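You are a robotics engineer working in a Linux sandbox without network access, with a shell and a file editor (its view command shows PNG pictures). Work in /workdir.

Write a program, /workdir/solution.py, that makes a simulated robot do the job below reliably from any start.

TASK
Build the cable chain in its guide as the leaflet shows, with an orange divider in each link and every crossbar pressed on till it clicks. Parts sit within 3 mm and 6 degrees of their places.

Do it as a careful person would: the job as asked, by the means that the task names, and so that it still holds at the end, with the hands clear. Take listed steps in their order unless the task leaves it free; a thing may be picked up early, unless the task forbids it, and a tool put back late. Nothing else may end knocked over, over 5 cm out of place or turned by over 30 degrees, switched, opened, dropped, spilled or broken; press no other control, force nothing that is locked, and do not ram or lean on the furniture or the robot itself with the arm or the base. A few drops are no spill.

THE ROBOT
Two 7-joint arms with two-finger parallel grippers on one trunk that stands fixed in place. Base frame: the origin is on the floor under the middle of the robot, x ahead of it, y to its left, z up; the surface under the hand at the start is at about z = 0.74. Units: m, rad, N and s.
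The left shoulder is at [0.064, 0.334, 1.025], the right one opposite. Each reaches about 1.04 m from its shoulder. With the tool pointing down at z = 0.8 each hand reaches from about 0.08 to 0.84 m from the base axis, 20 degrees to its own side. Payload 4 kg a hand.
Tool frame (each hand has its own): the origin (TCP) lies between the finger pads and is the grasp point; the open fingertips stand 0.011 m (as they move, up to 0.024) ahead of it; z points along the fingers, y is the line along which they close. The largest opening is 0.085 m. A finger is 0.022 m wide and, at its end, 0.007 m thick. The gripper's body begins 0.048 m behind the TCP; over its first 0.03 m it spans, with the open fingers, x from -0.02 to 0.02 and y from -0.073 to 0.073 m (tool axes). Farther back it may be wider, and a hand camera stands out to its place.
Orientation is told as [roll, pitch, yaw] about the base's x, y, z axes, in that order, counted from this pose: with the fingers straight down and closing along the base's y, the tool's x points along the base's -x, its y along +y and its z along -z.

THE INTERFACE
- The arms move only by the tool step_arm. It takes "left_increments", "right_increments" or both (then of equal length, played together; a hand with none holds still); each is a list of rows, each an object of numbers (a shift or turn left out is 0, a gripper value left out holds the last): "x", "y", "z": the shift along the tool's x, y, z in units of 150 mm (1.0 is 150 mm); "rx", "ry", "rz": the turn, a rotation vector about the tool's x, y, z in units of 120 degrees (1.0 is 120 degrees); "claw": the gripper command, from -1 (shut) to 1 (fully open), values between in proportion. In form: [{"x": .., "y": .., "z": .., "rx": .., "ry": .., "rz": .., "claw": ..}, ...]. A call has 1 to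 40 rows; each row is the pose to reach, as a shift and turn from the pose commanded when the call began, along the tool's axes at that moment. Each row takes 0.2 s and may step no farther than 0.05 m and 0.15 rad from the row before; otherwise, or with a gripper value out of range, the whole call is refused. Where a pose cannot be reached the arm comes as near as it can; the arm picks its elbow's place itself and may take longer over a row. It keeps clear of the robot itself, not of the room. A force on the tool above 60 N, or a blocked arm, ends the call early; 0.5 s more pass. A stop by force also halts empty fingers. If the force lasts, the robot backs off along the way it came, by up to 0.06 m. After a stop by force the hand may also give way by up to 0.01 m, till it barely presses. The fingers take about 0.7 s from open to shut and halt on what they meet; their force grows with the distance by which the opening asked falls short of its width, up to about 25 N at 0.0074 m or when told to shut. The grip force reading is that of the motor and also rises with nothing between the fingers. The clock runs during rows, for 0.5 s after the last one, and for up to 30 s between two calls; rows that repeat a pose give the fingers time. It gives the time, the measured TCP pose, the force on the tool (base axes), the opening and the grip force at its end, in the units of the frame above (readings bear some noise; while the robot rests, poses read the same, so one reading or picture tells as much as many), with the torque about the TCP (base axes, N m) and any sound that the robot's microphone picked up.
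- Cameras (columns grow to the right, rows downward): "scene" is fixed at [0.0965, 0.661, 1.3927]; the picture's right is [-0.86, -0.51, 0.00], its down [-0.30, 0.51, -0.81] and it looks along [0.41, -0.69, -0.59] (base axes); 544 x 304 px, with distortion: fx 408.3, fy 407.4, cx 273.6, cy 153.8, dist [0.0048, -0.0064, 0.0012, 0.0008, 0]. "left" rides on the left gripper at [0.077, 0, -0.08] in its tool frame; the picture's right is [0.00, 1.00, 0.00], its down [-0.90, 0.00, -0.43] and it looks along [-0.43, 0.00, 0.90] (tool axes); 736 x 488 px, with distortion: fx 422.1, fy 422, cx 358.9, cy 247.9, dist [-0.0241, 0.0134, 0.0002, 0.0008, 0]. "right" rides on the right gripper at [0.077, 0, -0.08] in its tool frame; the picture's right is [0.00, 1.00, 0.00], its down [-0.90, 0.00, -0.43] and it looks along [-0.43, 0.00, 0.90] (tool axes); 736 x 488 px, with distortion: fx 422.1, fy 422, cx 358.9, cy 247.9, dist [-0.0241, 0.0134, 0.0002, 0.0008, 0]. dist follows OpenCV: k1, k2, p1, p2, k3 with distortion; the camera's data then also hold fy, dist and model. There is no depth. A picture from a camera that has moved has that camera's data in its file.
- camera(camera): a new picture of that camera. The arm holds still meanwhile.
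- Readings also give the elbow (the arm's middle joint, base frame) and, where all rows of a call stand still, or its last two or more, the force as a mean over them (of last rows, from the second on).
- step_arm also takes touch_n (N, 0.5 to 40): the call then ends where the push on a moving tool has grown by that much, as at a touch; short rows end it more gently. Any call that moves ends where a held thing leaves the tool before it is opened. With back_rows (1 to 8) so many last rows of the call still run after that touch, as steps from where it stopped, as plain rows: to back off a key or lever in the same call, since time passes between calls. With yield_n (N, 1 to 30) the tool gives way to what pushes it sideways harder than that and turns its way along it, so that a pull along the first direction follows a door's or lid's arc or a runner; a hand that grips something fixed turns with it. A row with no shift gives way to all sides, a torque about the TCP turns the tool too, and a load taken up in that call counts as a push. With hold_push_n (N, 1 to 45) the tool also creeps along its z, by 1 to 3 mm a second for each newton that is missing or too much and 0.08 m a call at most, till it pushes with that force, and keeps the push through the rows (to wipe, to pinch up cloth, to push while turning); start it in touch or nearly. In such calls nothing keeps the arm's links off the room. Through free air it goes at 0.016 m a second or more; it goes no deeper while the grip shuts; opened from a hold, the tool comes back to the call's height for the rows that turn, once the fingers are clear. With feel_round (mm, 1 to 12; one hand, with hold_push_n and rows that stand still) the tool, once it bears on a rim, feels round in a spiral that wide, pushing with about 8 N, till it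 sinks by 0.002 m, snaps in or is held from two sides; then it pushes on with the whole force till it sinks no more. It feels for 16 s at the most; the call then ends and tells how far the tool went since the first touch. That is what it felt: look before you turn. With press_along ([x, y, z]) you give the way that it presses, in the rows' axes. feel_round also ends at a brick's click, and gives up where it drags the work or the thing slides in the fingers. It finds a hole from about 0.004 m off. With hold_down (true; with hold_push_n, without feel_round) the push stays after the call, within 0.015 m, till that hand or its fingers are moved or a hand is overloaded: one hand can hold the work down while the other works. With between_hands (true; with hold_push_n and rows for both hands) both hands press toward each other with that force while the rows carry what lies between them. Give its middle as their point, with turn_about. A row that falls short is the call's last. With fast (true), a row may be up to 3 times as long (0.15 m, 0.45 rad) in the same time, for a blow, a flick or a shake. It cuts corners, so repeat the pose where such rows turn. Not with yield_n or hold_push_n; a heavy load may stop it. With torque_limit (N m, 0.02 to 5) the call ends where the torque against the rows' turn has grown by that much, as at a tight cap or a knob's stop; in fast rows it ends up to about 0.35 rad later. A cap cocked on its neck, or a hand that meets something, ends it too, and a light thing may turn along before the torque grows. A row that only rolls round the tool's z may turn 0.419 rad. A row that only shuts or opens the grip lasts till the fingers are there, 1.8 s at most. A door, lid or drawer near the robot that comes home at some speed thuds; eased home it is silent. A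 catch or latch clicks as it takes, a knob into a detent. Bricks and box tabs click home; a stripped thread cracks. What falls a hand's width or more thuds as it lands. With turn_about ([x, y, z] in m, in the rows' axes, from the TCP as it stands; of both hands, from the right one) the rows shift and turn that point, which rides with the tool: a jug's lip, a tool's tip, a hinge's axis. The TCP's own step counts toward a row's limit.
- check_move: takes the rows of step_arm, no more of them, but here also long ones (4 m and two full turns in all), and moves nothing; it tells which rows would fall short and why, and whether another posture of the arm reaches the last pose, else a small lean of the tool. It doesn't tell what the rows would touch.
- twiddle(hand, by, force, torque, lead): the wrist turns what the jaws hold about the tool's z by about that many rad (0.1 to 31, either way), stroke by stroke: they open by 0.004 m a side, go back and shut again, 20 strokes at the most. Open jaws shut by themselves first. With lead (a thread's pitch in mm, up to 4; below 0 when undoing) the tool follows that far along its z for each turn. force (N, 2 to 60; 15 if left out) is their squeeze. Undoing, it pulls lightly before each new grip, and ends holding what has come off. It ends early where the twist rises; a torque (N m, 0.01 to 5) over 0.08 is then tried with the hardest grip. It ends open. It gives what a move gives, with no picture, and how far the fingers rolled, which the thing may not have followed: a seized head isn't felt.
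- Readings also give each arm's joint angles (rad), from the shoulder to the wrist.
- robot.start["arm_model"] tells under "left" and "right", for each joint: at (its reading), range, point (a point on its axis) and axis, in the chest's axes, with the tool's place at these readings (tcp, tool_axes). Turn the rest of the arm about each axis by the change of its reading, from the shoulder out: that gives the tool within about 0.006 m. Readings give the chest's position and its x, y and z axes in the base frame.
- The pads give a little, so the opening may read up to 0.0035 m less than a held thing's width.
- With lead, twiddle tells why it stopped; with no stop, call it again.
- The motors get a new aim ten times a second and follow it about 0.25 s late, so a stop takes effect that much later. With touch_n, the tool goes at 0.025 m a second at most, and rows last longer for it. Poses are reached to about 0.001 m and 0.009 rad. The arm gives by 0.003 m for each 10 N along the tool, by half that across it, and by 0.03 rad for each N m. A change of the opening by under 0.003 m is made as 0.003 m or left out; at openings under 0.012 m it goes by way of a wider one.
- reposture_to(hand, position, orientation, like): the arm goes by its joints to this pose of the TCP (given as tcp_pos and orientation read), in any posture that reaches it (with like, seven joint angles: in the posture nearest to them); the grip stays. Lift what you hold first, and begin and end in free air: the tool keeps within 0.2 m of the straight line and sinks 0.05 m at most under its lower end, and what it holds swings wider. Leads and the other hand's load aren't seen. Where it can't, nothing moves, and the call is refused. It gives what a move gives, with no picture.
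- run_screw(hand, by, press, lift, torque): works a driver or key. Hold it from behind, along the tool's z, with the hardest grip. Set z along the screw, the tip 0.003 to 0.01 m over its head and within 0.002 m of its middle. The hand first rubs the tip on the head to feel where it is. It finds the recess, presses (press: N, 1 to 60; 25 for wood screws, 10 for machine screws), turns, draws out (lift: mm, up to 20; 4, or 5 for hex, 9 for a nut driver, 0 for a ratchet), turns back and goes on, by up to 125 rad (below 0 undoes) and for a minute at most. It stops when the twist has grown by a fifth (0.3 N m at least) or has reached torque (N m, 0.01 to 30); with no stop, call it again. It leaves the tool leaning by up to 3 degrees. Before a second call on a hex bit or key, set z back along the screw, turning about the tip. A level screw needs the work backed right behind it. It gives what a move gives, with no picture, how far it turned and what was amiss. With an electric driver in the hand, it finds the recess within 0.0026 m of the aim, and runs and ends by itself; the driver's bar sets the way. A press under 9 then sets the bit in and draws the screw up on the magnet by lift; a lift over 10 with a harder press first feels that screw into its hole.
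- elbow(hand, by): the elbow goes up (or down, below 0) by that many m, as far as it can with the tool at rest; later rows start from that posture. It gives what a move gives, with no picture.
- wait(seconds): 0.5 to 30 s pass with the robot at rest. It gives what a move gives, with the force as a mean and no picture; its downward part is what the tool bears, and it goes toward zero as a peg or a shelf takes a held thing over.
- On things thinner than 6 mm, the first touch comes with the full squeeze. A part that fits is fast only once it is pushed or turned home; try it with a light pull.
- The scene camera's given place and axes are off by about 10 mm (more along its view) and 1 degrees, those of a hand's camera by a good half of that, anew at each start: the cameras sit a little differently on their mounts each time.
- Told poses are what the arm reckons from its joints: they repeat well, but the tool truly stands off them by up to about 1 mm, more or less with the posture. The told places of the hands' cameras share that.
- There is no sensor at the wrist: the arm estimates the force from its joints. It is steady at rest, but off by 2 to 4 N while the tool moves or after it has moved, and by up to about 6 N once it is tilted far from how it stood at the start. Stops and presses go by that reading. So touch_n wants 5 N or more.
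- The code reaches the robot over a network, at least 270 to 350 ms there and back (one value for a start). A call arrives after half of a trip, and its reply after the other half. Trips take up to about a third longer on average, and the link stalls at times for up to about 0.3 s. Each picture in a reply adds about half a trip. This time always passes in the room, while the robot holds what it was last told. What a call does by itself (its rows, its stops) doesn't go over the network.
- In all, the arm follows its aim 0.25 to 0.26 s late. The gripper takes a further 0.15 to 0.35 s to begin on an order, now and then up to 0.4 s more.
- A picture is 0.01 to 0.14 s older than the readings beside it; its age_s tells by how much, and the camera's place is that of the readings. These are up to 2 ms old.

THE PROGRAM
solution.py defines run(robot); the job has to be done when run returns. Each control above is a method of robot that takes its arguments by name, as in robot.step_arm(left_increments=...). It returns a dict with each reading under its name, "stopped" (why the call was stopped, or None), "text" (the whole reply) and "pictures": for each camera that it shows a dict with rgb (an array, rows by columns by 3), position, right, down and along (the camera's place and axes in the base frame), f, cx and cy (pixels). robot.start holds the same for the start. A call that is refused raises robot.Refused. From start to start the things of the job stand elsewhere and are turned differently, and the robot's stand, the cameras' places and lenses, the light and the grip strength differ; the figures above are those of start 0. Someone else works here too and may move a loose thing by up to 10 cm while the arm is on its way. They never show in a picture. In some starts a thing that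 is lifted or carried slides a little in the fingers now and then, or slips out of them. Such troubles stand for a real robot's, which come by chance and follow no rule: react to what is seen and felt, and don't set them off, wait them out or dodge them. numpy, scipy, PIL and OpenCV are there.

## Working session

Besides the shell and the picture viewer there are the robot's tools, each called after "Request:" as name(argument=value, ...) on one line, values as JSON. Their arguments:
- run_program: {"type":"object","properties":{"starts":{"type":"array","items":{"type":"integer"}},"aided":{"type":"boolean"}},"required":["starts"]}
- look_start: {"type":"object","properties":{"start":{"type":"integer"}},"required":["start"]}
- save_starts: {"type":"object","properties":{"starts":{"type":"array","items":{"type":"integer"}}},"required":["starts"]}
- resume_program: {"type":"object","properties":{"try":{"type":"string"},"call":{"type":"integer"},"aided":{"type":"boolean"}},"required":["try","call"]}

Start 0 reads:
time_s: 0.0
left_tcp_pos: [0.3749, -0.0245, 0.9903]
left_orientation: [0.0, 0.0, -0.002]
left_contact_force: [0.0, 0.0, 0.0]
left_torque: [0.0, 0.0, 0.0]
left_opening: 0.0851
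left_grip_force: 0.0
left_joint angles: [0.803, 0.44, -0.059, 1.475, 0.026, 1.229, 2.279]
left_elbow: [0.188, 0.205, 1.406]
right_tcp_pos: [0.4635, -0.4227, 1.0701]
right_orientation: [-0.002, -0.002, 0.0]
right_contact_force: [0.0, 0.0, 0.0]
right_torque: [0.0, 0.0, 0.0]
right_opening: 0.0851
right_grip_force: 0.0
right_joint angles: [0.565, 0.38, 1.159, 1.518, -0.349, 1.47, -2.541]
right_elbow: [0.2019, -0.2509, 1.4131]
chest position: [0.0001, -0.0001, 1.0247]
chest axes: [[1.0, 0.0, 0.0], [0.0, 1.0, 0.0], [0.0, 0.0, 1.0]]
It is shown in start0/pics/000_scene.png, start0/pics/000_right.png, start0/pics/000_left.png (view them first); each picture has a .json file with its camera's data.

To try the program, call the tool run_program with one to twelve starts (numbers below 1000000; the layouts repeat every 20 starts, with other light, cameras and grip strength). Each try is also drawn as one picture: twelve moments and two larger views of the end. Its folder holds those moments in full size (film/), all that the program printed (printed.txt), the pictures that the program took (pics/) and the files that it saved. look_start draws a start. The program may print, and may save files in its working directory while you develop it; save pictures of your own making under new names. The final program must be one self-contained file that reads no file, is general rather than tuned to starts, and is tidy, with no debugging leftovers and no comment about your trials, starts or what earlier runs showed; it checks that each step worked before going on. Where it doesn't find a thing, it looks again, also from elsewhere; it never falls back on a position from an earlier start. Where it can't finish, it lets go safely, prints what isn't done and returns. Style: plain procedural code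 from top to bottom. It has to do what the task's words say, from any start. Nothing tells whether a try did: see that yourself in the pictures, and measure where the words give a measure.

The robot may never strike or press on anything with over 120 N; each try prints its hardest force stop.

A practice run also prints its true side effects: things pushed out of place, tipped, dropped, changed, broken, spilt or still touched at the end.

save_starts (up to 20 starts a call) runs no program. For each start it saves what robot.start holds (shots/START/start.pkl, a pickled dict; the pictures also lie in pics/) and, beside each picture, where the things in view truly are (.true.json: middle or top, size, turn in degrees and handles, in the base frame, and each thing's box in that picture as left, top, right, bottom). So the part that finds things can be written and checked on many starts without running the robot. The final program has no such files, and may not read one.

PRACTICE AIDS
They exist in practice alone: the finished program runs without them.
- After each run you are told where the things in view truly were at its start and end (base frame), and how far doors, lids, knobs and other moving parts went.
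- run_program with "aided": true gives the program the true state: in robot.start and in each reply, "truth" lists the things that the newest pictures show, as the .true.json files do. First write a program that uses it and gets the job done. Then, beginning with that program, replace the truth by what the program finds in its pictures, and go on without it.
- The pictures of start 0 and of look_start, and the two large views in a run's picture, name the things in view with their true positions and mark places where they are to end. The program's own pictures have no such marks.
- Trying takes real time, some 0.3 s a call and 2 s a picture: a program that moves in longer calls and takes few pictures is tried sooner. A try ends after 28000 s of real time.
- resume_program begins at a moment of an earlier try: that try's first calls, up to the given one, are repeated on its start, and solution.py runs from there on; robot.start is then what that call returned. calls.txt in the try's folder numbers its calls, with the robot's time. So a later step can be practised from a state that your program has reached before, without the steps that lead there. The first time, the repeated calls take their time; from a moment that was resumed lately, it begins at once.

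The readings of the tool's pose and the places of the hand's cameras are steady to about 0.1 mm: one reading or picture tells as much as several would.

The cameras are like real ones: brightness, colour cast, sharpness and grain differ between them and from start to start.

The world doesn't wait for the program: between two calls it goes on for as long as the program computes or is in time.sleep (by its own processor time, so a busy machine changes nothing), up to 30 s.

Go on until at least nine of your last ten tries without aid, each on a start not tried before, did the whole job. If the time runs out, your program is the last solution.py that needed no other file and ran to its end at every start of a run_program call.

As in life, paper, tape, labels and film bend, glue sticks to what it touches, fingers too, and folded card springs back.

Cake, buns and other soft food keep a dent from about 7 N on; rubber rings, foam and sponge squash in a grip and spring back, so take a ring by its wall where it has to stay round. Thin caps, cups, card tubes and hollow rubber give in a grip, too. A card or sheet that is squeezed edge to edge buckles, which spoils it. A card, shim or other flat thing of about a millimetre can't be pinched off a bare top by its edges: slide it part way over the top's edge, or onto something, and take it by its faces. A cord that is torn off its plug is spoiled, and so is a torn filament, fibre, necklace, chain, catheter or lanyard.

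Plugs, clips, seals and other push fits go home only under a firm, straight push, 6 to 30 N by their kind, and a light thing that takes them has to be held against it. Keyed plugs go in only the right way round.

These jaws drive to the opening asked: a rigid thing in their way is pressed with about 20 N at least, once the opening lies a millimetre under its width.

```bash
cd /workdir; ls -laR . | head -50; for f in start0/pics/*.json; do echo $f; cat $f; echo; done; nproc; free -g; python3 -V; pip list 2>/dev/null
```

```text
.:
total 16
drwxr-xr-x  4 agent agent 4096 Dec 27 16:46 .
drwxr-xr-x 22 root  root  4096 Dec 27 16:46 ..
drwxr-xr-x  2 agent agent 4096 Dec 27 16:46 pics
drwxr-xr-x  3 agent agent 4096 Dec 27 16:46 start0

./pics:
total 8
drwxr-xr-x 2 agent agent 4096 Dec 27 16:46 .
drwxr-xr-x 4 agent agent 4096 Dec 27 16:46 ..

./start0:
total 12
drwxr-xr-x 3 agent agent 4096 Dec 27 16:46 .
drwxr-xr-x 4 agent agent 4096 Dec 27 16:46 ..
drwxr-xr-x 2 agent agent 4096 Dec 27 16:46 pics

./start0/pics:
total 1048
drwxr-xr-x 2 agent agent   4096 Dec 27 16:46 .
drwxr-xr-x 3 agent agent   4096 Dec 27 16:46 ..
-rw-r--r-- 1 agent agent    274 Jan  1  1970 000_left.json
-rw-r--r-- 1 agent agent 393888 Jan  1  1970 000_left.png
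-rw-r--r-- 1 agent agent    276 Jan  1  1970 000_right.json
-rw-r--r-- 1 agent agent 424925 Jan  1  1970 000_right.png
-rw-r--r-- 1 agent agent    272 Jan  1  1970 000_scene.json
-rw-r--r-- 1 agent agent 227626 Jan  1  1970 000_scene.png
start0/pics/000_left.json
{"position": [0.2985, -0.0238, 1.0714], "right": [0.0018, 1.0, 0.0005], "down": [0.9031, -0.0018, 0.4293], "along": [0.4293, -0.0002, -0.9031], "f": 422.1, "cx": 358.9, "cy": 247.9, "fy": 422.0, "dist": [-0.0241, 0.0134, 0.0002, 0.0008, 0], "model": "radial", "age_s": 0.04}
start0/pics/000_right.json
{"position": [0.3863, -0.4223, 1.1505], "right": [-0.0007, 1.0, -0.0011], "down": [0.9023, 0.0011, 0.4312], "along": [0.4312, -0.0007, -0.9023], "f": 422.1, "cx": 358.9, "cy": 247.9, "fy": 422.0, "dist": [-0.0241, 0.0134, 0.0002, 0.0008, 0], "model": "radial", "age_s": 0.049}
start0/pics/000_scene.json
{"position": [0.0965, 0.661, 1.3927], "right": [-0.8597, -0.5109, 0.0], "down": [-0.3031, 0.51, -0.805], "along": [0.4112, -0.692, -0.5933], "f": 408.3, "cx": 273.6, "cy": 153.8, "fy": 407.4, "dist": [0.0048, -0.0064, 0.0012, 0.0008, 0], "model": "radial", "age_s": 0.027}
2
               total        used        free      shared  buff/cache   available
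Mem:               3           0           3           0           0           3
Swap:              0           0           0
Python 3.13.15
```

View /workdir/start0/pics/000_scene.png

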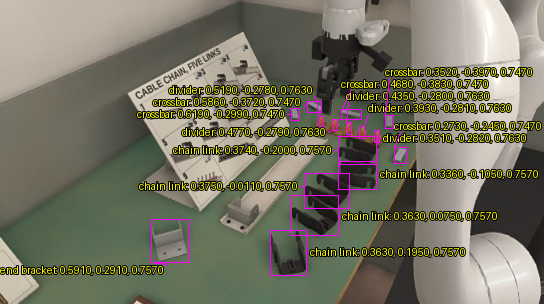

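View /workdir/start0/pics/000_right.png

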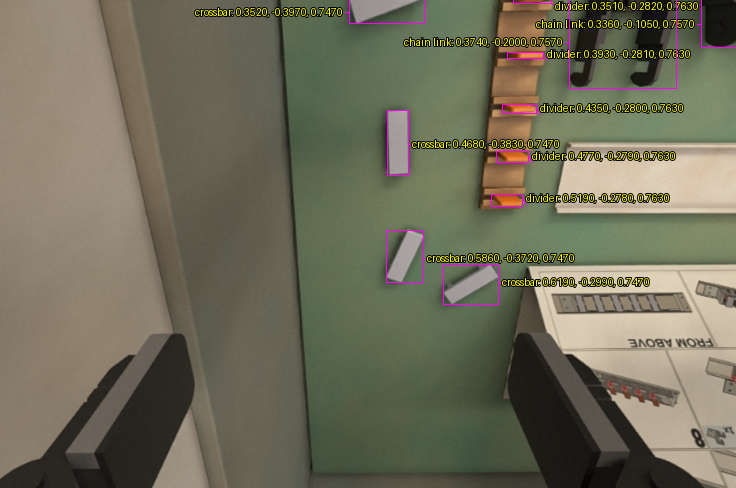

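View /workdir/start0/pics/000_left.png

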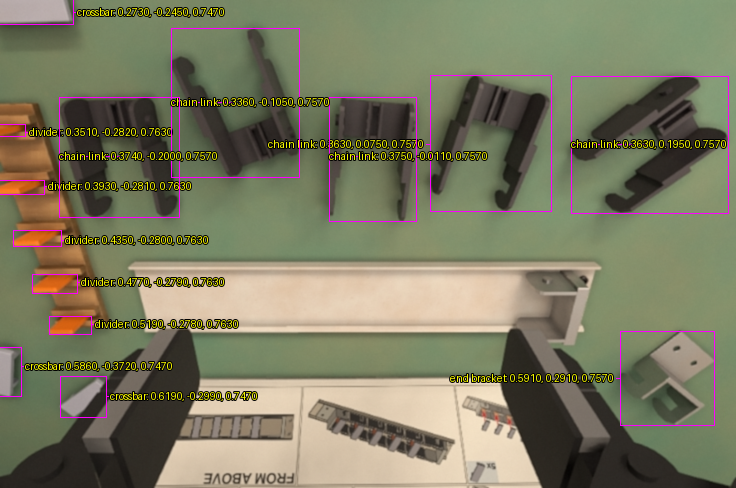

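Request:
save_starts(starts=[0,1,2,3,4,5,6,7,8,9,10,11,12,13,14,15,16,17,18,19])

```text
shots/0: start.pkl, pics/000_scene.true.json, pics/000_right.true.json, pics/000_left.true.json
shots/1: start.pkl, pics/000_scene.true.json, pics/000_right.true.json, pics/000_left.true.json
shots/2: start.pkl, pics/000_scene.true.json, pics/000_right.true.json, pics/000_left.true.json
shots/3: start.pkl, pics/000_scene.true.json, pics/000_right.true.json, pics/000_left.true.json
shots/4: start.pkl, pics/000_scene.true.json, pics/000_right.true.json, pics/000_left.true.json
shots/5: start.pkl, pics/000_scene.true.json, pics/000_right.true.json, pics/000_left.true.json
shots/6: start.pkl, pics/000_scene.true.json, pics/000_right.true.json, pics/000_left.true.json
shots/7: start.pkl, pics/000_scene.true.json, pics/000_right.true.json, pics/000_left.true.json
shots/8: start.pkl, pics/000_scene.true.json, pics/000_right.true.json, pics/000_left.true.json
shots/9: start.pkl, pics/000_scene.true.json, pics/000_right.true.json, pics/000_left.true.json
shots/10: start.pkl, pics/000_scene.true.json, pics/000_right.true.json, pics/000_left.true.json
shots/11: start.pkl, pics/000_scene.true.json, pics/000_right.true.json, pics/000_left.true.json
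shots/12: start.pkl, pics/000_scene.true.json, pics/000_right.true.json, pics/000_left.true.json
shots/13: start.pkl, pics/000_scene.true.json, pics/000_right.true.json, pics/000_left.true.json
shots/14: start.pkl, pics/000_scene.true.json, pics/000_right.true.json, pics/000_left.true.json
shots/15: start.pkl, pics/000_scene.true.json, pics/000_right.true.json, pics/000_left.true.json
shots/16: start.pkl, pics/000_scene.true.json, pics/000_right.true.json, pics/000_left.true.json
shots/17: start.pkl, pics/000_scene.true.json, pics/000_right.true.json, pics/000_left.true.json
shots/18: start.pkl, pics/000_scene.true.json, pics/000_right.true.json, pics/000_left.true.json
shots/19: start.pkl, pics/000_scene.true.json, pics/000_right.true.json, pics/000_left.true.json
```

```bash
cd /workdir; ls -R shots/0; cat shots/0/pics/000_scene.true.json; echo; cat shots/0/pics/000_left.true.json; echo; python3 -c "
import pickle
s=pickle.load(open('shots/0/start.pkl','rb'))
for k,v in s.items():
    if k=='pictures':
        for c,p in v.items(): print(c,{a:(b if a!='rgb' else b.shape) for a,b in p.items()})
    else: print(k,v)
import numpy,scipy,cv2,PIL
print(numpy.__version__,scipy.__version__,cv2.__version__,PIL.__version__)
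"
```

```text
shots/0:
pics
start.pkl

shots/0/pics:
000_left.json
000_left.png
000_left.true.json
000_right.json
000_right.png
000_right.true.json
000_scene.json
000_scene.png
000_scene.true.json
{"time_s": 0.0, "things": [{"name": "chain link", "centre": [0.363, 0.195, 0.757], "size": [0.088, 0.058, 0.034], "yaw": 132.0, "tilt": 0, "foot_top_z": [0.74, 0.774], "box": [270, 230, 306, 275]}, {"name": "divider", "centre": [0.351, -0.282, 0.763], "size": [0.02, 0.004, 0.029], "yaw": -88.0, "tilt": 0, "foot_top_z": [0.748, 0.777], "box": [374, 130, 379, 142]}, {"name": "chain link", "centre": [0.363, 0.075, 0.757], "size": [0.088, 0.058, 0.034], "yaw": 166.0, "tilt": 0, "foot_top_z": [0.74, 0.774], "box": [291, 195, 338, 235]}, {"name": "divider", "centre": [0.393, -0.281, 0.763], "size": [0.02, 0.004, 0.029], "yaw": -88.0, "tilt": 0, "foot_top_z": [0.748, 0.777], "box": [359, 126, 364, 138]}, {"name": "chain link", "centre": [0.375, -0.011, 0.757], "size": [0.088, 0.058, 0.034], "yaw": 175.0, "tilt": 0, "foot_top_z": [0.74, 0.774], "box": [304, 173, 349, 208]}, {"name": "divider", "centre": [0.435, -0.28, 0.763], "size": [0.02, 0.004, 0.029], "yaw": -88.0, "tilt": 0, "foot_top_z": [0.748, 0.777], "box": [346, 122, 351, 134]}, {"name": "chain link", "centre": [0.336, -0.105, 0.757], "size": [0.088, 0.058, 0.034], "yaw": 18.0, "tilt": 0, "foot_top_z": [0.74, 0.774], "box": [338, 161, 376, 189]}, {"name": "divider", "centre": [0.477, -0.279, 0.763], "size": [0.02, 0.004, 0.029], "yaw": -88.0, "tilt": 0, "foot_top_z": [0.748, 0.777], "box": [332, 119, 337, 130]}, {"name": "chain link", "centre": [0.374, -0.2, 0.757], "size": [0.088, 0.058, 0.034], "yaw": -179.0, "tilt": 0, "foot_top_z": [0.74, 0.774], "box": [338, 136, 376, 164]}, {"name": "divider", "centre": [0.519, -0.278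, 0.763], "size": [0.02, 0.004, 0.029], "yaw": -88.0, "tilt": 0, "foot_top_z": [0.748, 0.777], "box": [319, 116, 323, 126]}, {"name": "end bracket", "centre": [0.591, 0.291, 0.757], "size": [0.076, 0.058, 0.034], "yaw": 142.0, "tilt": 0, "foot_top_z": [0.74, 0.774], "box": [151, 219, 188, 262]}, {"name": "crossbar", "centre": [0.273, -0.245, 0.747], "size": [0.018, 0.058, 0.014], "yaw": 1.0, "tilt": 0, "foot_top_z": [0.74, 0.754], "box": [394, 147, 406, 163]}, {"name": "crossbar", "centre": [0.468, -0.383, 0.747], "size": [0.018, 0.058, 0.014], "yaw": -87.0, "tilt": 0, "foot_top_z": [0.74, 0.754], "box": [341, 109, 361, 119]}, {"name": "crossbar", "centre": [0.619, -0.299, 0.747], "size": [0.018, 0.058, 0.014], "yaw": 36.0, "tilt": 0, "foot_top_z": [0.74, 0.754], "box": [291, 108, 299, 120]}, {"name": "crossbar", "centre": [0.352, -0.397, 0.747], "size": [0.018, 0.058, 0.014], "yaw": -161.0, "tilt": 0, "foot_top_z": [0.74, 0.754], "box": [385, 115, 393, 128]}, {"name": "crossbar", "centre": [0.586, -0.372, 0.747], "size": [0.018, 0.058, 0.014], "yaw": -111.0, "tilt": 0, "foot_top_z": [0.74, 0.754], "box": [307, 101, 321, 112]}]}
{"time_s": 0.0, "things": [{"name": "chain link", "centre": [0.363, 0.195, 0.757], "size": [0.088, 0.058, 0.034], "yaw": 132.0, "tilt": 0, "foot_top_z": [0.74, 0.774], "box": [571, 76, 728, 213]}, {"name": "divider", "centre": [0.351, -0.282, 0.763], "size": [0.02, 0.004, 0.029], "yaw": -88.0, "tilt": 0, "foot_top_z": [0.748, 0.777], "box": [-20, 124, 25, 136]}, {"name": "chain link", "centre": [0.363, 0.075, 0.757], "size": [0.088, 0.058, 0.034], "yaw": 166.0, "tilt": 0, "foot_top_z": [0.74, 0.774], "box": [430, 75, 551, 211]}, {"name": "divider", "centre": [0.393, -0.281, 0.763], "size": [0.02, 0.004, 0.029], "yaw": -88.0, "tilt": 0, "foot_top_z":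 [0.748, 0.777], "box": [-9, 180, 44, 194]}, {"name": "chain link", "centre": [0.375, -0.011, 0.757], "size": [0.088, 0.058, 0.034], "yaw": 175.0, "tilt": 0, "foot_top_z": [0.74, 0.774], "box": [329, 97, 416, 221]}, {"name": "divider", "centre": [0.435, -0.28, 0.763], "size": [0.02, 0.004, 0.029], "yaw": -88.0, "tilt": 0, "foot_top_z": [0.748, 0.777], "box": [13, 230, 61, 246]}, {"name": "chain link", "centre": [0.336, -0.105, 0.757], "size": [0.088, 0.058, 0.034], "yaw": 18.0, "tilt": 0, "foot_top_z": [0.74, 0.774], "box": [171, 28, 299, 177]}, {"name": "divider", "centre": [0.477, -0.279, 0.763], "size": [0.02, 0.004, 0.029], "yaw": -88.0, "tilt": 0, "foot_top_z": [0.748, 0.777], "box": [32, 274, 77, 293]}, {"name": "chain link", "centre": [0.374, -0.2, 0.757], "size": [0.088, 0.058, 0.034], "yaw": -179.0, "tilt": 0, "foot_top_z": [0.74, 0.774], "box": [59, 97, 179, 217]}, {"name": "divider", "centre": [0.519, -0.278, 0.763], "size": [0.02, 0.004, 0.029], "yaw": -88.0, "tilt": 0, "foot_top_z": [0.748, 0.777], "box": [49, 316, 91, 334]}, {"name": "end bracket", "centre": [0.591, 0.291, 0.757], "size": [0.076, 0.058, 0.034], "yaw": 142.0, "tilt": 0, "foot_top_z": [0.74, 0.774], "box": [620, 331, 714, 425]}, {"name": "crossbar", "centre": [0.273, -0.245, 0.747], "size": [0.018, 0.058, 0.014], "yaw": 1.0, "tilt": 0, "foot_top_z": [0.74, 0.754], "box": [-20, -2, 73, 24]}, {"name": "crossbar", "centre": [0.468, -0.383, 0.747], "size": [0.018, 0.058, 0.014], "yaw": -87.0, "tilt": 0, "foot_top_z": [0.74, 0.754]}, {"name": "crossbar", "centre": [0.619, -0.299, 0.747], "size": [0.018, 0.058, 0.014], "yaw": 36.0, "tilt": 0, "foot_top_z": [0.74, 0.754], "box": [60, 376, 106, 417]}, {"name": "crossbar", "centre": [0.352, -0.397, 0.747], "size": [0.018, 0.058, 0.014], "yaw": -161.0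, "tilt": 0, "foot_top_z": [0.74, 0.754]}, {"name": "crossbar", "centre": [0.586, -0.372, 0.747], "size": [0.018, 0.058, 0.014], "yaw": -111.0, "tilt": 0, "foot_top_z": [0.74, 0.754], "box": [-9, 347, 21, 396]}]}
stopped None
text time_s: 0.0
left_tcp_pos: [0.3749, -0.0245, 0.9903]
left_orientation: [0.0, 0.0, -0.002]
left_contact_force: [0.0, 0.0, 0.0]
left_torque: [0.0, 0.0, 0.0]
left_opening: 0.0851
left_grip_force: 0.0
left_joint angles: [0.803, 0.44, -0.059, 1.475, 0.026, 1.229, 2.279]
left_elbow: [0.188, 0.205, 1.406]
right_tcp_pos: [0.4635, -0.4227, 1.0701]
right_orientation: [-0.002, -0.002, 0.0]
right_contact_force: [0.0, 0.0, 0.0]
right_torque: [0.0, 0.0, 0.0]
right_opening: 0.0851
right_grip_force: 0.0
right_joint angles: [0.565, 0.38, 1.159, 1.518, -0.349, 1.47, -2.541]
right_elbow: [0.2019, -0.2509, 1.4131]
chest position: [0.0001, -0.0001, 1.0247]
chest axes: [[1.0, 0.0, 0.0], [0.0, 1.0, 0.0], [0.0, 0.0, 1.0]]
time_s 0.0
left_tcp_pos [0.3749, -0.0245, 0.9903]
left_orientation [0.0, 0.0, -0.002]
left_contact_force [0.0, 0.0, 0.0]
left_torque [0.0, 0.0, 0.0]
left_opening 0.0851
left_grip_force 0.0
left_joint angles [0.803, 0.44, -0.059, 1.475, 0.026, 1.229, 2.279]
left_elbow [0.188, 0.205, 1.406]
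right_tcp_pos [0.4635, -0.4227, 1.0701]
right_orientation [-0.002, -0.002, 0.0]
right_contact_force [0.0, 0.0, 0.0]
right_torque [0.0, 0.0, 0.0]
right_opening 0.0851
right_grip_force 0.0
right_joint angles [0.565, 0.38, 1.159, 1.518, -0.349, 1.47, -2.541]
right_elbow [0.2019, -0.2509, 1.4131]
chest position [0.0001, -0.0001, 1.0247]
chest axes [[1.0, 0.0, 0.0], [0.0, 1.0, 0.0], [0.0, 0.0, 1.0]]
scene {'position': array([0.0965, 0.661 , 1.3927]), 'right': array([-0.8597, -0.5109,  0.    ]), 'down': array([-0.3031,  0.51  , -0.805 ]), 'along': array([ 0.4112, -0.692 , -0.5933]), 'f': 408.3, 'cx': 273.6, 'cy': 153.8, 'fy': 407.4, 'dist': array([ 0.0048, -0.0064,  0.0012,  0.0008,  0.    ]), 'model': 'radial', 'age_s': 0.027, 'rgb': (304, 544, 3)}
right {'position': array([ 0.3863, -0.4223,  1.1505]), 'right': array([-7.0e-04,  1.0e+00, -1.1e-03]), 'down': array([0.9023, 0.0011, 0.4312]), 'along': array([ 4.312e-01, -7.000e-04, -9.023e-01]), 'f': 422.1, 'cx': 358.9, 'cy': 247.9, 'fy': 422.0, 'dist': array([-0.0241,  0.0134,  0.0002,  0.0008,  0.    ]), 'model': 'radial', 'age_s': 0.049, 'rgb': (488, 736, 3)}
left {'position': array([ 0.2985, -0.0238,  1.0714]), 'right': array([1.8e-03, 1.0e+00, 5.0e-04]), 'down': array([ 0.9031, -0.0018,  0.4293]), 'along': array([ 4.293e-01, -2.000e-04, -9.031e-01]), 'f': 422.1, 'cx': 358.9, 'cy': 247.9, 'fy': 422.0, 'dist': array([-0.0241,  0.0134,  0.0002,  0.0008,  0.    ]), 'model': 'radial', 'age_s': 0.04, 'rgb': (488, 736, 3)}
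arm_model {'left': {'at': [0.80268, 0.44017, -0.05864, 1.47498, 0.02618, 1.22819, 2.27923], 'range': [[-3.05433, 3.05433], [-2.19911, 2.19911], [-3.05433, 3.05433], [0.03491, 2.53073], [-3.05433, 3.05433], [-2.04204, 2.04204], [-3.05433, 3.05433]], 'point': [[0.06, 0.33, -0.1284], [0.0639, 0.3337, 0.0], [0.1307, 0.2737, 0.1903], [0.1882, 0.205, 0.3808], [0.3107, 0.0515, 0.3108], [0.3753, -0.0245, 0.2751], [0.3751, -0.0245, 0.1077]], 'axis': [[0.0, 0.0, -1.0], [0.7192, 0.6948, 0.0], [0.296, -0.3064, 0.9047], [0.7548, 0.6555, -0.0249], [0.611, -0.7164, -0.3368], [0.7608, 0.649, -0.0003], [-0.0008, 0.0005, -1.0]], 'slides': [False, False, False, False, False, False, False], 'tcp': [0.375, -0.0244, -0.0344], 'tool_axes': [[-1.0, 0.0021, 0.0008], [0.0021, 1.0, 0.0005], [-0.0008, 0.0005, -1.0]]}, 'right': {'at': [0.56584, 0.38083, 1.15803, 1.51774, -0.34907, 1.46939, -2.54085], 'range': [[-3.05433, 3.05433], [-2.19911, 2.19911], [-3.05433, 3.05433], [0.03491, 2.53073], [-3.05433, 3.05433], [-2.04204, 2.04204], [-3.05433, 3.05433]], 'point': [[0.06, -0.33, -0.1284], [0.0629, -0.3345, 0.0], [0.1323, -0.298, 0.1953], [0.2015, -0.251, 0.3884], [0.3759, -0.3631, 0.3655], [0.4629, -0.4225, 0.3549], [0.4632, -0.4225, 0.1875]], 'axis': [[0.0, 0.0, 1.0], [-0.5361, 0.8441, 0.0], [-0.3138, -0.1993, -0.9283], [0.5027, 0.7945, -0.3405], [-0.821, 0.5622, 0.0997], [0.565, 0.8251, -0.0002], [-0.0011, 0.001, 1.0]], 'slides': [False, False, False, False, False, False, False], 'tcp': [0.4634, -0.4227, 0.0454], 'tool_axes': [[-1.0, -0.0003, -0.0011], [-0.0003, 1.0, -0.001], [0.0011, -0.001, -1.0]]}}
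2.3.5 1.16.1 4.12.0 12.3.0
```

```bash
cd /workdir; mkdir -p v; python3 -c "
from PIL import Image
for k in range(4):
    W=Image.new('RGB',(544*3,304*2))
    for i in range(6):
        s=k*6+i
        if s<20: W.paste(Image.open(f'shots/{s}/pics/000_scene.png'),((i%3)*544,(i//3)*304))
    W.save(f'v/sc{k}.png')
im=Image.open('shots/0/pics/000_scene.png').crop((110,20,420,290)); im.resize((im.width*4,im.height*4),Image.LANCZOS).save('v/a.png')
"
```

```text
(no output)
```

View /workdir/v/a.png

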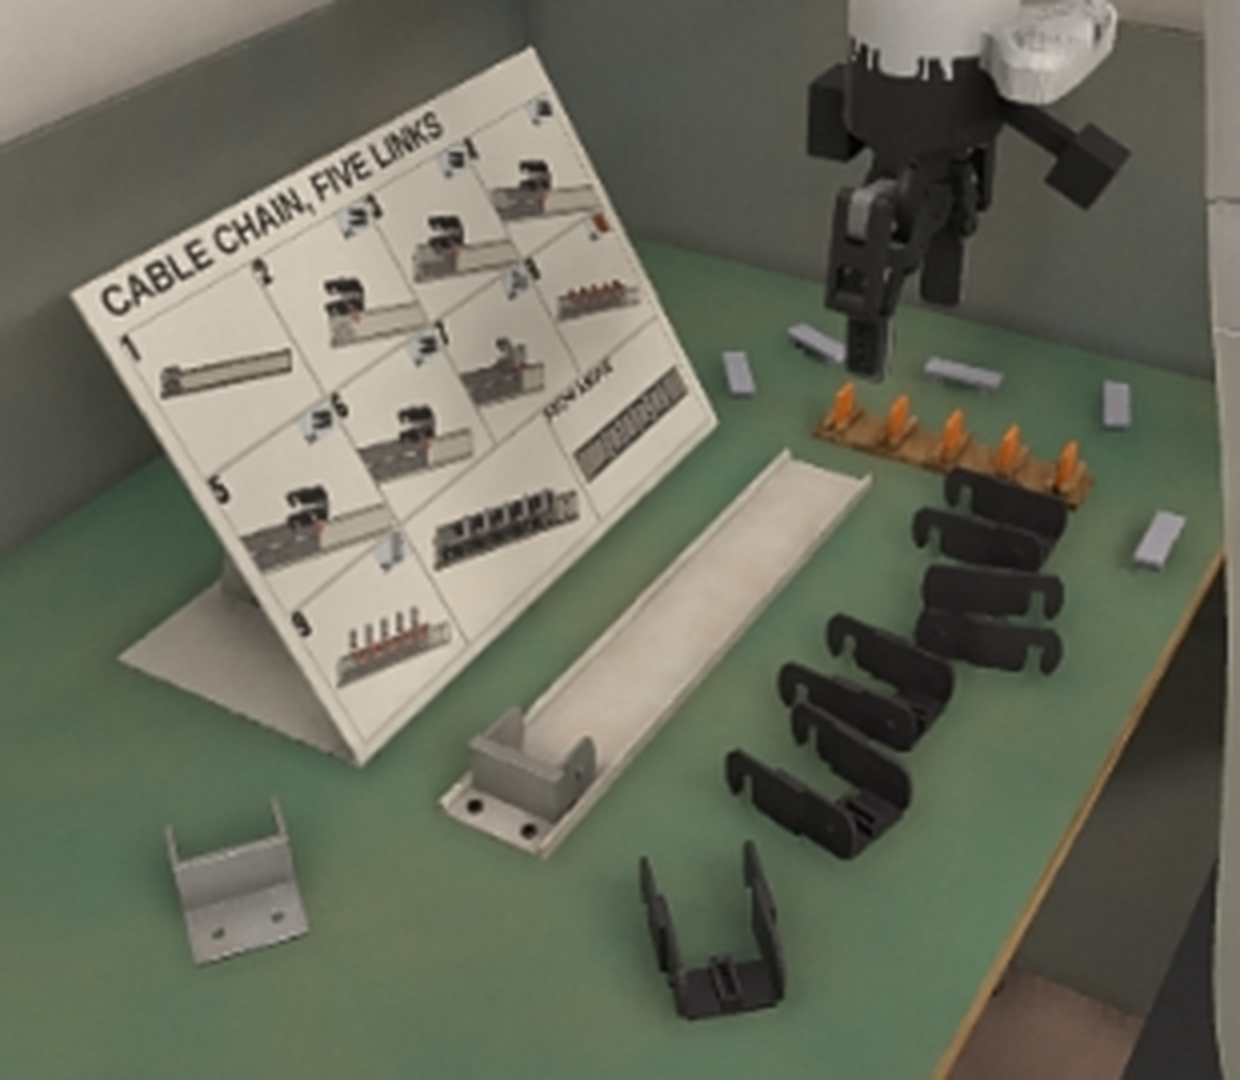

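View /workdir/v/sc0.png

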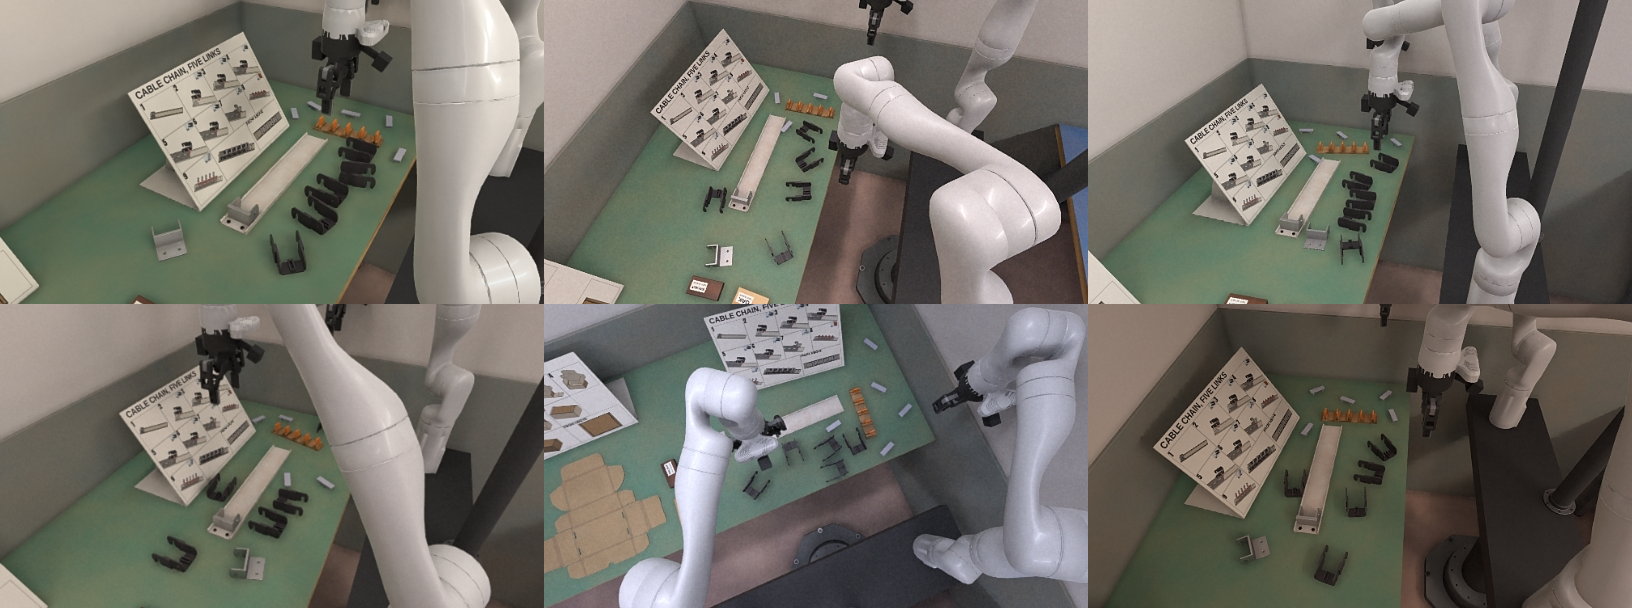

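View /workdir/v/sc1.png

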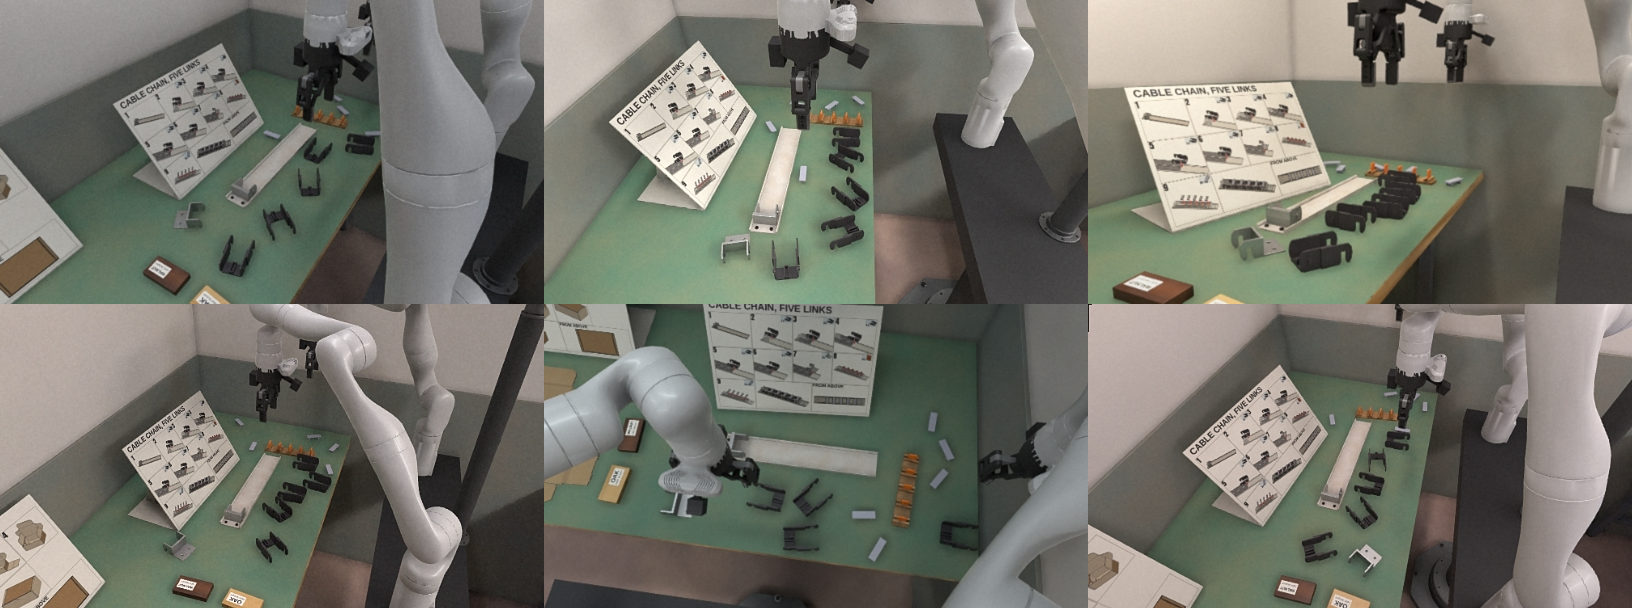

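```bash
cd /workdir; cat > tr.py <<'E'
import json,pickle
for s in range(20):
    T={}
    for c in ('scene','left','right'):
        for t in json.load(open(f'shots/{s}/pics/000_{c}.true.json'))['things']:
            T[(t['name'],tuple(t['centre']))]=t
    st=pickle.load(open(f'shots/{s}/start.pkl','rb'))
    print(s,'L',st['left_tcp_pos'],st['left_orientation'],'R',st['right_tcp_pos'],st['right_orientation'],st['chest position'])
    for n in sorted(set(k[0] for k in T)):
        L=[(t['centre'][0],t['centre'][1],int(t['yaw'])) for k,t in T.items() if k[0]==n]
        zs=set((t['centre'][2],t['tilt'],tuple(t['size'])) for k,t in T.items() if k[0]==n)
        if n=='divider': L=[min(L),max(L)]
        print('   ',n,L,zs if s<2 or len(zs)>1 else [z[0] for z in zs])
E
python3 tr.py
```

```text
0 L [0.3749, -0.0245, 0.9903] [0.0, 0.0, -0.002] R [0.4635, -0.4227, 1.0701] [-0.002, -0.002, 0.0] [0.0001, -0.0001, 1.0247]
    chain link [(0.363, 0.195, 132), (0.363, 0.075, 166), (0.375, -0.011, 175), (0.336, -0.105, 18), (0.374, -0.2, -179)] {(0.757, 0, (0.088, 0.058, 0.034))}
    crossbar [(0.273, -0.245, 1), (0.468, -0.383, -87), (0.619, -0.299, 36), (0.352, -0.397, -161), (0.586, -0.372, -111)] {(0.747, 0, (0.018, 0.058, 0.014))}
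    divider [(0.351, -0.282, -88), (0.519, -0.278, -88)] {(0.763, 0, (0.02, 0.004, 0.029))}
    end bracket [(0.591, 0.291, 142)] {(0.757, 0, (0.076, 0.058, 0.034))}
1 L [0.376, -0.0131, 1.0124] [0.0, 0.0, 0.002] R [0.3991, -0.4547, 1.099] [-0.002, 0.0, 0.0] [0.0001, -0.0001, 1.0247]
    chain link [(0.527, 0.176, 133), (0.784, 0.081, -79), (0.526, -0.151, 50), (0.527, -0.021, -163), (0.561, -0.271, -18)] {(0.757, 0, (0.088, 0.058, 0.034))}
    crossbar [(0.567, -0.462, 86), (0.473, -0.529, -165), (0.737, -0.406, -157), (0.653, -0.275, -18), (0.9, -0.516, 54)] {(0.748, 4, (0.018, 0.058, 0.014)), (0.747, 0, (0.018, 0.058, 0.014))}
    divider [(0.506, -0.388, -88), (0.674, -0.382, -88)] {(0.763, 0, (0.02, 0.004, 0.029))}
    end bracket [(0.698, 0.247, -160)] {(0.757, 0, (0.076, 0.058, 0.034))}
2 L [0.3757, 0.0096, 0.9934] [0.0, 0.0, 0.0] R [0.4688, -0.4165, 1.0259] [0.0, 0.0, 0.0] [-0.0001, 0.0001, 1.0248]
    chain link [(0.408, 0.205, -69), (0.431, 0.088, -3), (0.436, -0.007, -176), (0.472, -0.095, 168), (0.409, -0.232, 160)] [0.757]
    crossbar [(0.399, -0.397, -137), (0.619, -0.398, 50), (0.661, -0.201, -123), (0.771, -0.399, 103), (0.467, -0.416, -14)] {(0.748, 3, (0.018, 0.058, 0.014)), (0.747, 0, (0.018, 0.058, 0.014))}
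    divider [(0.503, -0.317, -77), (0.667, -0.278, -77)] [0.763]
    end bracket [(0.516, 0.18, 96)] [0.757]
3 L [0.5421, 0.035, 1.0685] [0.0, 0.0, 0.002] R [0.4147, -0.4053, 1.0991] [0.0, -0.002, 0.002] [-0.0001, 0.0, 1.0247]
    chain link [(0.562, 0.287, -180), (0.584, 0.043, 95), (0.403, 0.109, 178), (0.378, 0.016, 5), (0.398, -0.407, -88)] [0.757]
    crossbar [(0.29, -0.394, 105), (0.659, -0.352, 155), (0.423, -0.072, -156), (0.314, -0.106, 66), (0.565, -0.402, 82)] [0.747]
    divider [(0.398, -0.283, -101), (0.562, -0.317, -101)] [0.763]
    end bracket [(0.394, 0.24, -161)] [0.757]
4 L [0.5425, 0.0311, 1.085] [0.0, 0.0, 0.002] R [0.4348, -0.4594, 1.0991] [0.0, 0.0, 0.002] [-0.0001, 0.0002, 1.0249]
    chain link [(0.488, 0.13, 122), (0.512, -0.157, -78), (0.549, -0.033, -3), (0.429, -0.146, -91), (0.496, -0.256, -178)] [0.757]
    crossbar [(0.427, -0.353, 23), (0.581, -0.209, -168), (0.533, -0.477, -157), (0.823, -0.471, -63), (0.652, -0.425, 129)] [0.747]
    divider [(0.503, -0.323, -95), (0.67, -0.337, -95)] [0.763]
    end bracket [(0.689, 0.199, -4)] [0.757]
5 L [0.376, 0.0276, 1.0545] [0.0, -0.002, 0.003] R [0.4999, -0.3786, 1.0745] [0.0, -0.004, 0.003] [-0.0001, -0.0002, 1.0249]
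    chain link [(0.529, 0.082, 100), (0.567, 0.275, 77), (0.502, -0.025, 174), (0.472, -0.132, 132), (0.72, 0.04, 99)] [0.757]
    crossbar [(0.62, -0.353, 68), (0.448, -0.294, 21), (0.481, -0.399, -34), (0.745, -0.398, -52), (0.735, -0.187, 162)] [0.747]
    divider [(0.517, -0.273, -87), (0.685, -0.264, -87)] [0.763]
    end bracket [(0.779, 0.255, -151)] [0.757]
6 L [0.3733, 0.0418, 1.0588] [0.002, -0.002, -0.003] R [0.438, -0.4487, 0.9916] [0.002, 0.0, 0.0] [0.0, -0.0001, 1.0249]
    chain link [(0.415, 0.139, -36), (0.443, 0.27, 107), (0.419, -0.027, 124), (0.463, -0.162, 91), (0.363, -0.257, -162)] [0.757]
    crossbar [(0.348, -0.342, -55), (0.495, -0.417, -122), (0.654, -0.415, 142), (0.557, -0.484, -112), (0.633, -0.158, 92)] [0.747]
    divider [(0.463, -0.346, -82), (0.63, -0.323, -82)] [0.763]
    end bracket [(0.62, 0.245, 35)] [0.757]
7 L [0.5394, 0.0646, 1.0938] [0.0, 0.0, -0.002] R [0.5071, -0.5198, 1.003] [0.0, 0.0, 0.0] [-0.0002, -0.0, 1.0249]
    chain link [(0.584, 0.159, 103), (0.45, -0.043, 136), (0.464, 0.076, -153), (0.467, -0.179, -30), (0.471, -0.276, -179)] [0.757]
    crossbar [(0.438, -0.501, -142), (0.721, -0.314, 33), (0.531, -0.461, 145), (0.585, -0.109, -175), (0.653, -0.454, -104)] [0.747]
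    divider [(0.434, -0.374, -92), (0.602, -0.381, -92)] [0.763]
    end bracket [(0.703, 0.14, -75)] [0.757]
8 L [0.4505, 0.0926, 1.028] [-0.002, -0.002, 0.0] R [0.4609, -0.4249, 1.0169] [0.002, 0.0, 0.0] [-0.0001, 0.0, 1.0249]
    chain link [(0.507, 0.196, 56), (0.536, 0.04, 3), (0.5, -0.052, -174), (0.509, -0.154, -175), (0.557, -0.256, 179)] [0.757]
    crossbar [(0.672, -0.386, -126), (0.824, -0.361, 130), (0.429, -0.336, -21), (0.571, -0.401, -178), (0.762, -0.316, -162)] [0.747]
    divider [(0.493, -0.322, -90), (0.661, -0.323, -90)] [0.763]
    end bracket [(0.621, 0.212, -122)] [0.757]
9 L [0.5428, 0.0045, 1.0631] [0.0, 0.0, 0.0] R [0.5024, -0.3751, 1.0493] [0.0, -0.002, 0.002] [0.0, 0.0002, 1.0249]
    chain link [(0.45, 0.241, -37), (0.484, 0.08, 148), (0.463, -0.015, 178), (0.397, -0.102, 170), (0.465, -0.202, 178)] [0.757]
    crossbar [(0.375, -0.197, 23), (0.824, -0.412, 48), (0.486, -0.407, -62), (0.696, -0.25, 6), (0.388, -0.35, -17)] [0.747]
    divider [(0.463, -0.274, -88), (0.631, -0.268, -88)] [0.763]
    end bracket [(0.702, 0.325, 167)] [0.757]
10 L [0.3738, 0.0426, 1.037] [0.002, 0.0, 0.002] R [0.419, -0.4667, 1.0887] [-0.002, -0.002, 0.0] [-0.0002, -0.0, 1.0247]
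    chain link [(0.568, 0.207, 142), (0.423, 0.0, -96), (0.334, -0.102, 100), (0.438, -0.116, 139), (0.393, -0.483, 87)] [0.757]
    crossbar [(0.333, -0.289, -116), (0.696, -0.41, 84), (0.535, -0.432, -125), (0.413, -0.248, 8), (0.619, -0.449, -64)] [0.747]
    divider [(0.413, -0.341, -96), (0.58, -0.359, -96)] [0.763]
    end bracket [(0.379, 0.217, -88)] [0.757]
11 L [0.3737, -0.0478, 1.0072] [-0.002, 0.0, 0.001] R [0.4696, -0.4561, 1.0994] [0.0, -0.002, 0.002] [-0.0, -0.0001, 1.0249]
    chain link [(0.446, 0.136, 143), (0.528, 0.272, 33), (0.452, -0.079, -73), (0.401, -0.19, 4), (0.45, 0.028, 180)] [0.757]
    crossbar [(0.38, -0.469, 157), (0.331, -0.416, -174), (0.395, -0.256, 89), (0.673, -0.24, 26), (0.486, -0.465, -62)] [0.747]
    divider [(0.413, -0.333, -82), (0.579, -0.31, -82)] [0.763]
    end bracket [(0.399, 0.268, -116)] [0.757]
12 L [0.374, 0.0395, 1.0504] [0.0, 0.0, 0.0] R [0.4712, -0.4139, 1.0556] [0.0, -0.002, 0.002] [0.0, -0.0001, 1.0247]
    chain link [(0.442, 0.212, -23), (0.415, 0.068, 8), (0.486, -0.025, -171), (0.458, -0.11, 5), (0.422, -0.207, -173)] [0.757]
    crossbar [(0.59, -0.354, 150), (0.423, -0.383, -161), (0.791, -0.349, -89), (0.698, -0.25, 157), (0.5, -0.405, 151)] [0.747]
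    divider [(0.454, -0.28, -90), (0.622, -0.28, -90)] [0.763]
    end bracket [(0.57, 0.278, -116)] [0.757]
13 L [0.3743, 0.0389, 1.0496] [0.0, 0.0, 0.0] R [0.4654, -0.4207, 1.0205] [-0.002, -0.002, 0.0] [0.0001, -0.0001, 1.0247]
    chain link [(0.408, 0.174, 173), (0.522, 0.108, 54), (0.416, -0.011, -150), (0.427, -0.117, -17), (0.403, -0.21, -178)] [0.757]
    crossbar [(0.584, -0.43, 27), (0.782, -0.368, 154), (0.693, -0.379, -13), (0.51, -0.408, -176), (0.709, -0.143, -10)] [0.747]
    divider [(0.498, -0.289, -86), (0.666, -0.278, -86)] [0.763]
    end bracket [(0.477, 0.281, -26)] [0.757]
14 L [0.4459, 0.1113, 1.0758] [0.0, 0.0, 0.002] R [0.4886, -0.3931, 1.0484] [0.0, -0.002, 0.001] [-0.0, 0.0, 1.0248]
    chain link [(0.644, 0.328, -36), (0.557, 0.081, 84), (0.58, -0.025, 175), (0.55, -0.111, 3), (0.518, -0.191, 1)] [0.757]
    crossbar [(0.645, -0.175, -148), (0.668, -0.376, 85), (0.729, -0.41, 167), (0.631, -0.441, 102), (0.879, -0.409, 168)] [0.747]
    divider [(0.519, -0.311, -75), (0.681, -0.269, -75)] [0.763]
    end bracket [(0.774, 0.321, 74)] [0.757]
15 L [0.3761, 0.011, 1.0543] [0.0, 0.0, 0.002] R [0.4477, -0.3081, 1.0905] [0.0, -0.002, 0.002] [0.0001, 0.0002, 1.0247]
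    chain link [(0.43, 0.183, -157), (0.414, 0.081, -173), (0.48, -0.022, -170), (0.479, -0.124, 6), (0.438, -0.225, -168)] [0.757]
    crossbar [(0.673, -0.255, 105), (0.491, -0.42, -136), (0.604, -0.396, 104), (0.396, -0.403, -100), (0.676, -0.141, -78)] [0.747]
    divider [(0.451, -0.319, -91), (0.619, -0.321, -91)] [0.763]
    end bracket [(0.494, 0.337, 46)] [0.757]
16 L [0.5416, -0.0411, 1.0832] [0.0, 0.0, 0.0] R [0.3607, -0.4553, 1.0534] [0.0, 0.0, 0.002] [0.0, 0.0, 1.0246]
    chain link [(0.328, 0.147, -8), (0.375, -0.029, -32), (0.523, 0.191, -3), (0.322, -0.158, 179), (0.358, -0.265, 176)] [0.757]
    crossbar [(0.407, -0.437, -90), (0.506, -0.469, 136), (0.67, -0.344, -154), (0.33, -0.477, -43), (0.544, -0.275, 139)] [0.747]
    divider [(0.365, -0.365, -87), (0.533, -0.355, -87)] [0.763]
    end bracket [(0.447, 0.29, 114)] [0.757]
17 L [0.5387, 0.072, 1.0827] [0.0, 0.0, 0.0] R [0.5136, -0.3606, 1.0015] [-0.002, -0.002, 0.002] [-0.0001, -0.0001, 1.0247]
    chain link [(0.599, 0.192, -152), (0.561, 0.071, 1), (0.542, -0.028, 177), (0.528, -0.124, 5), (0.904, -0.227, 153)] [0.757]
    crossbar [(0.511, -0.381, 93), (0.64, -0.347, -101), (0.648, -0.412, 99), (0.492, -0.209, -122), (0.796, -0.363, -160)] [0.747]
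    divider [(0.563, -0.294, -88), (0.731, -0.289, -88)] [0.763]
    end bracket [(0.664, 0.337, -150)] [0.757]
18 L [0.4567, 0.0571, 1.0001] [0.0, 0.0, 0.002] R [0.4811, -0.4017, 1.0258] [0.0, 0.0, 0.001] [0.0001, 0.0, 1.0248]
    chain link [(0.484, 0.31, -170), (0.382, 0.091, 16), (0.35, -0.063, -166), (0.384, -0.173, -77), (0.291, -0.207, 80)] [0.757]
    crossbar [(0.607, -0.237, 176), (0.656, -0.356, -1), (0.548, -0.42, -134), (0.295, -0.372, -62), (0.397, -0.364, -22)] [0.747]
    divider [(0.367, -0.277, -87), (0.535, -0.267, -87)] [0.763]
    end bracket [(0.645, 0.223, 20)] [0.757]
19 L [0.3744, 0.0426, 1.0189] [-0.002, 0.0, 0.001] R [0.4592, -0.2907, 1.0517] [0.002, -0.006, -0.001] [-0.0, -0.0001, 1.0248]
    chain link [(0.518, 0.279, -71), (0.559, 0.082, -35), (0.573, -0.025, -179), (0.551, -0.121, -175), (0.564, -0.208, -172)] [0.757]
    crossbar [(0.692, -0.398, -135), (0.846, -0.419, -56), (0.571, -0.437, 55), (0.473, -0.215, -130), (0.787, -0.217, 16)] [0.747]
    divider [(0.567, -0.321, -87), (0.735, -0.313, -87)] [0.763]
    end bracket [(0.669, 0.285, -150)] [0.757]
```

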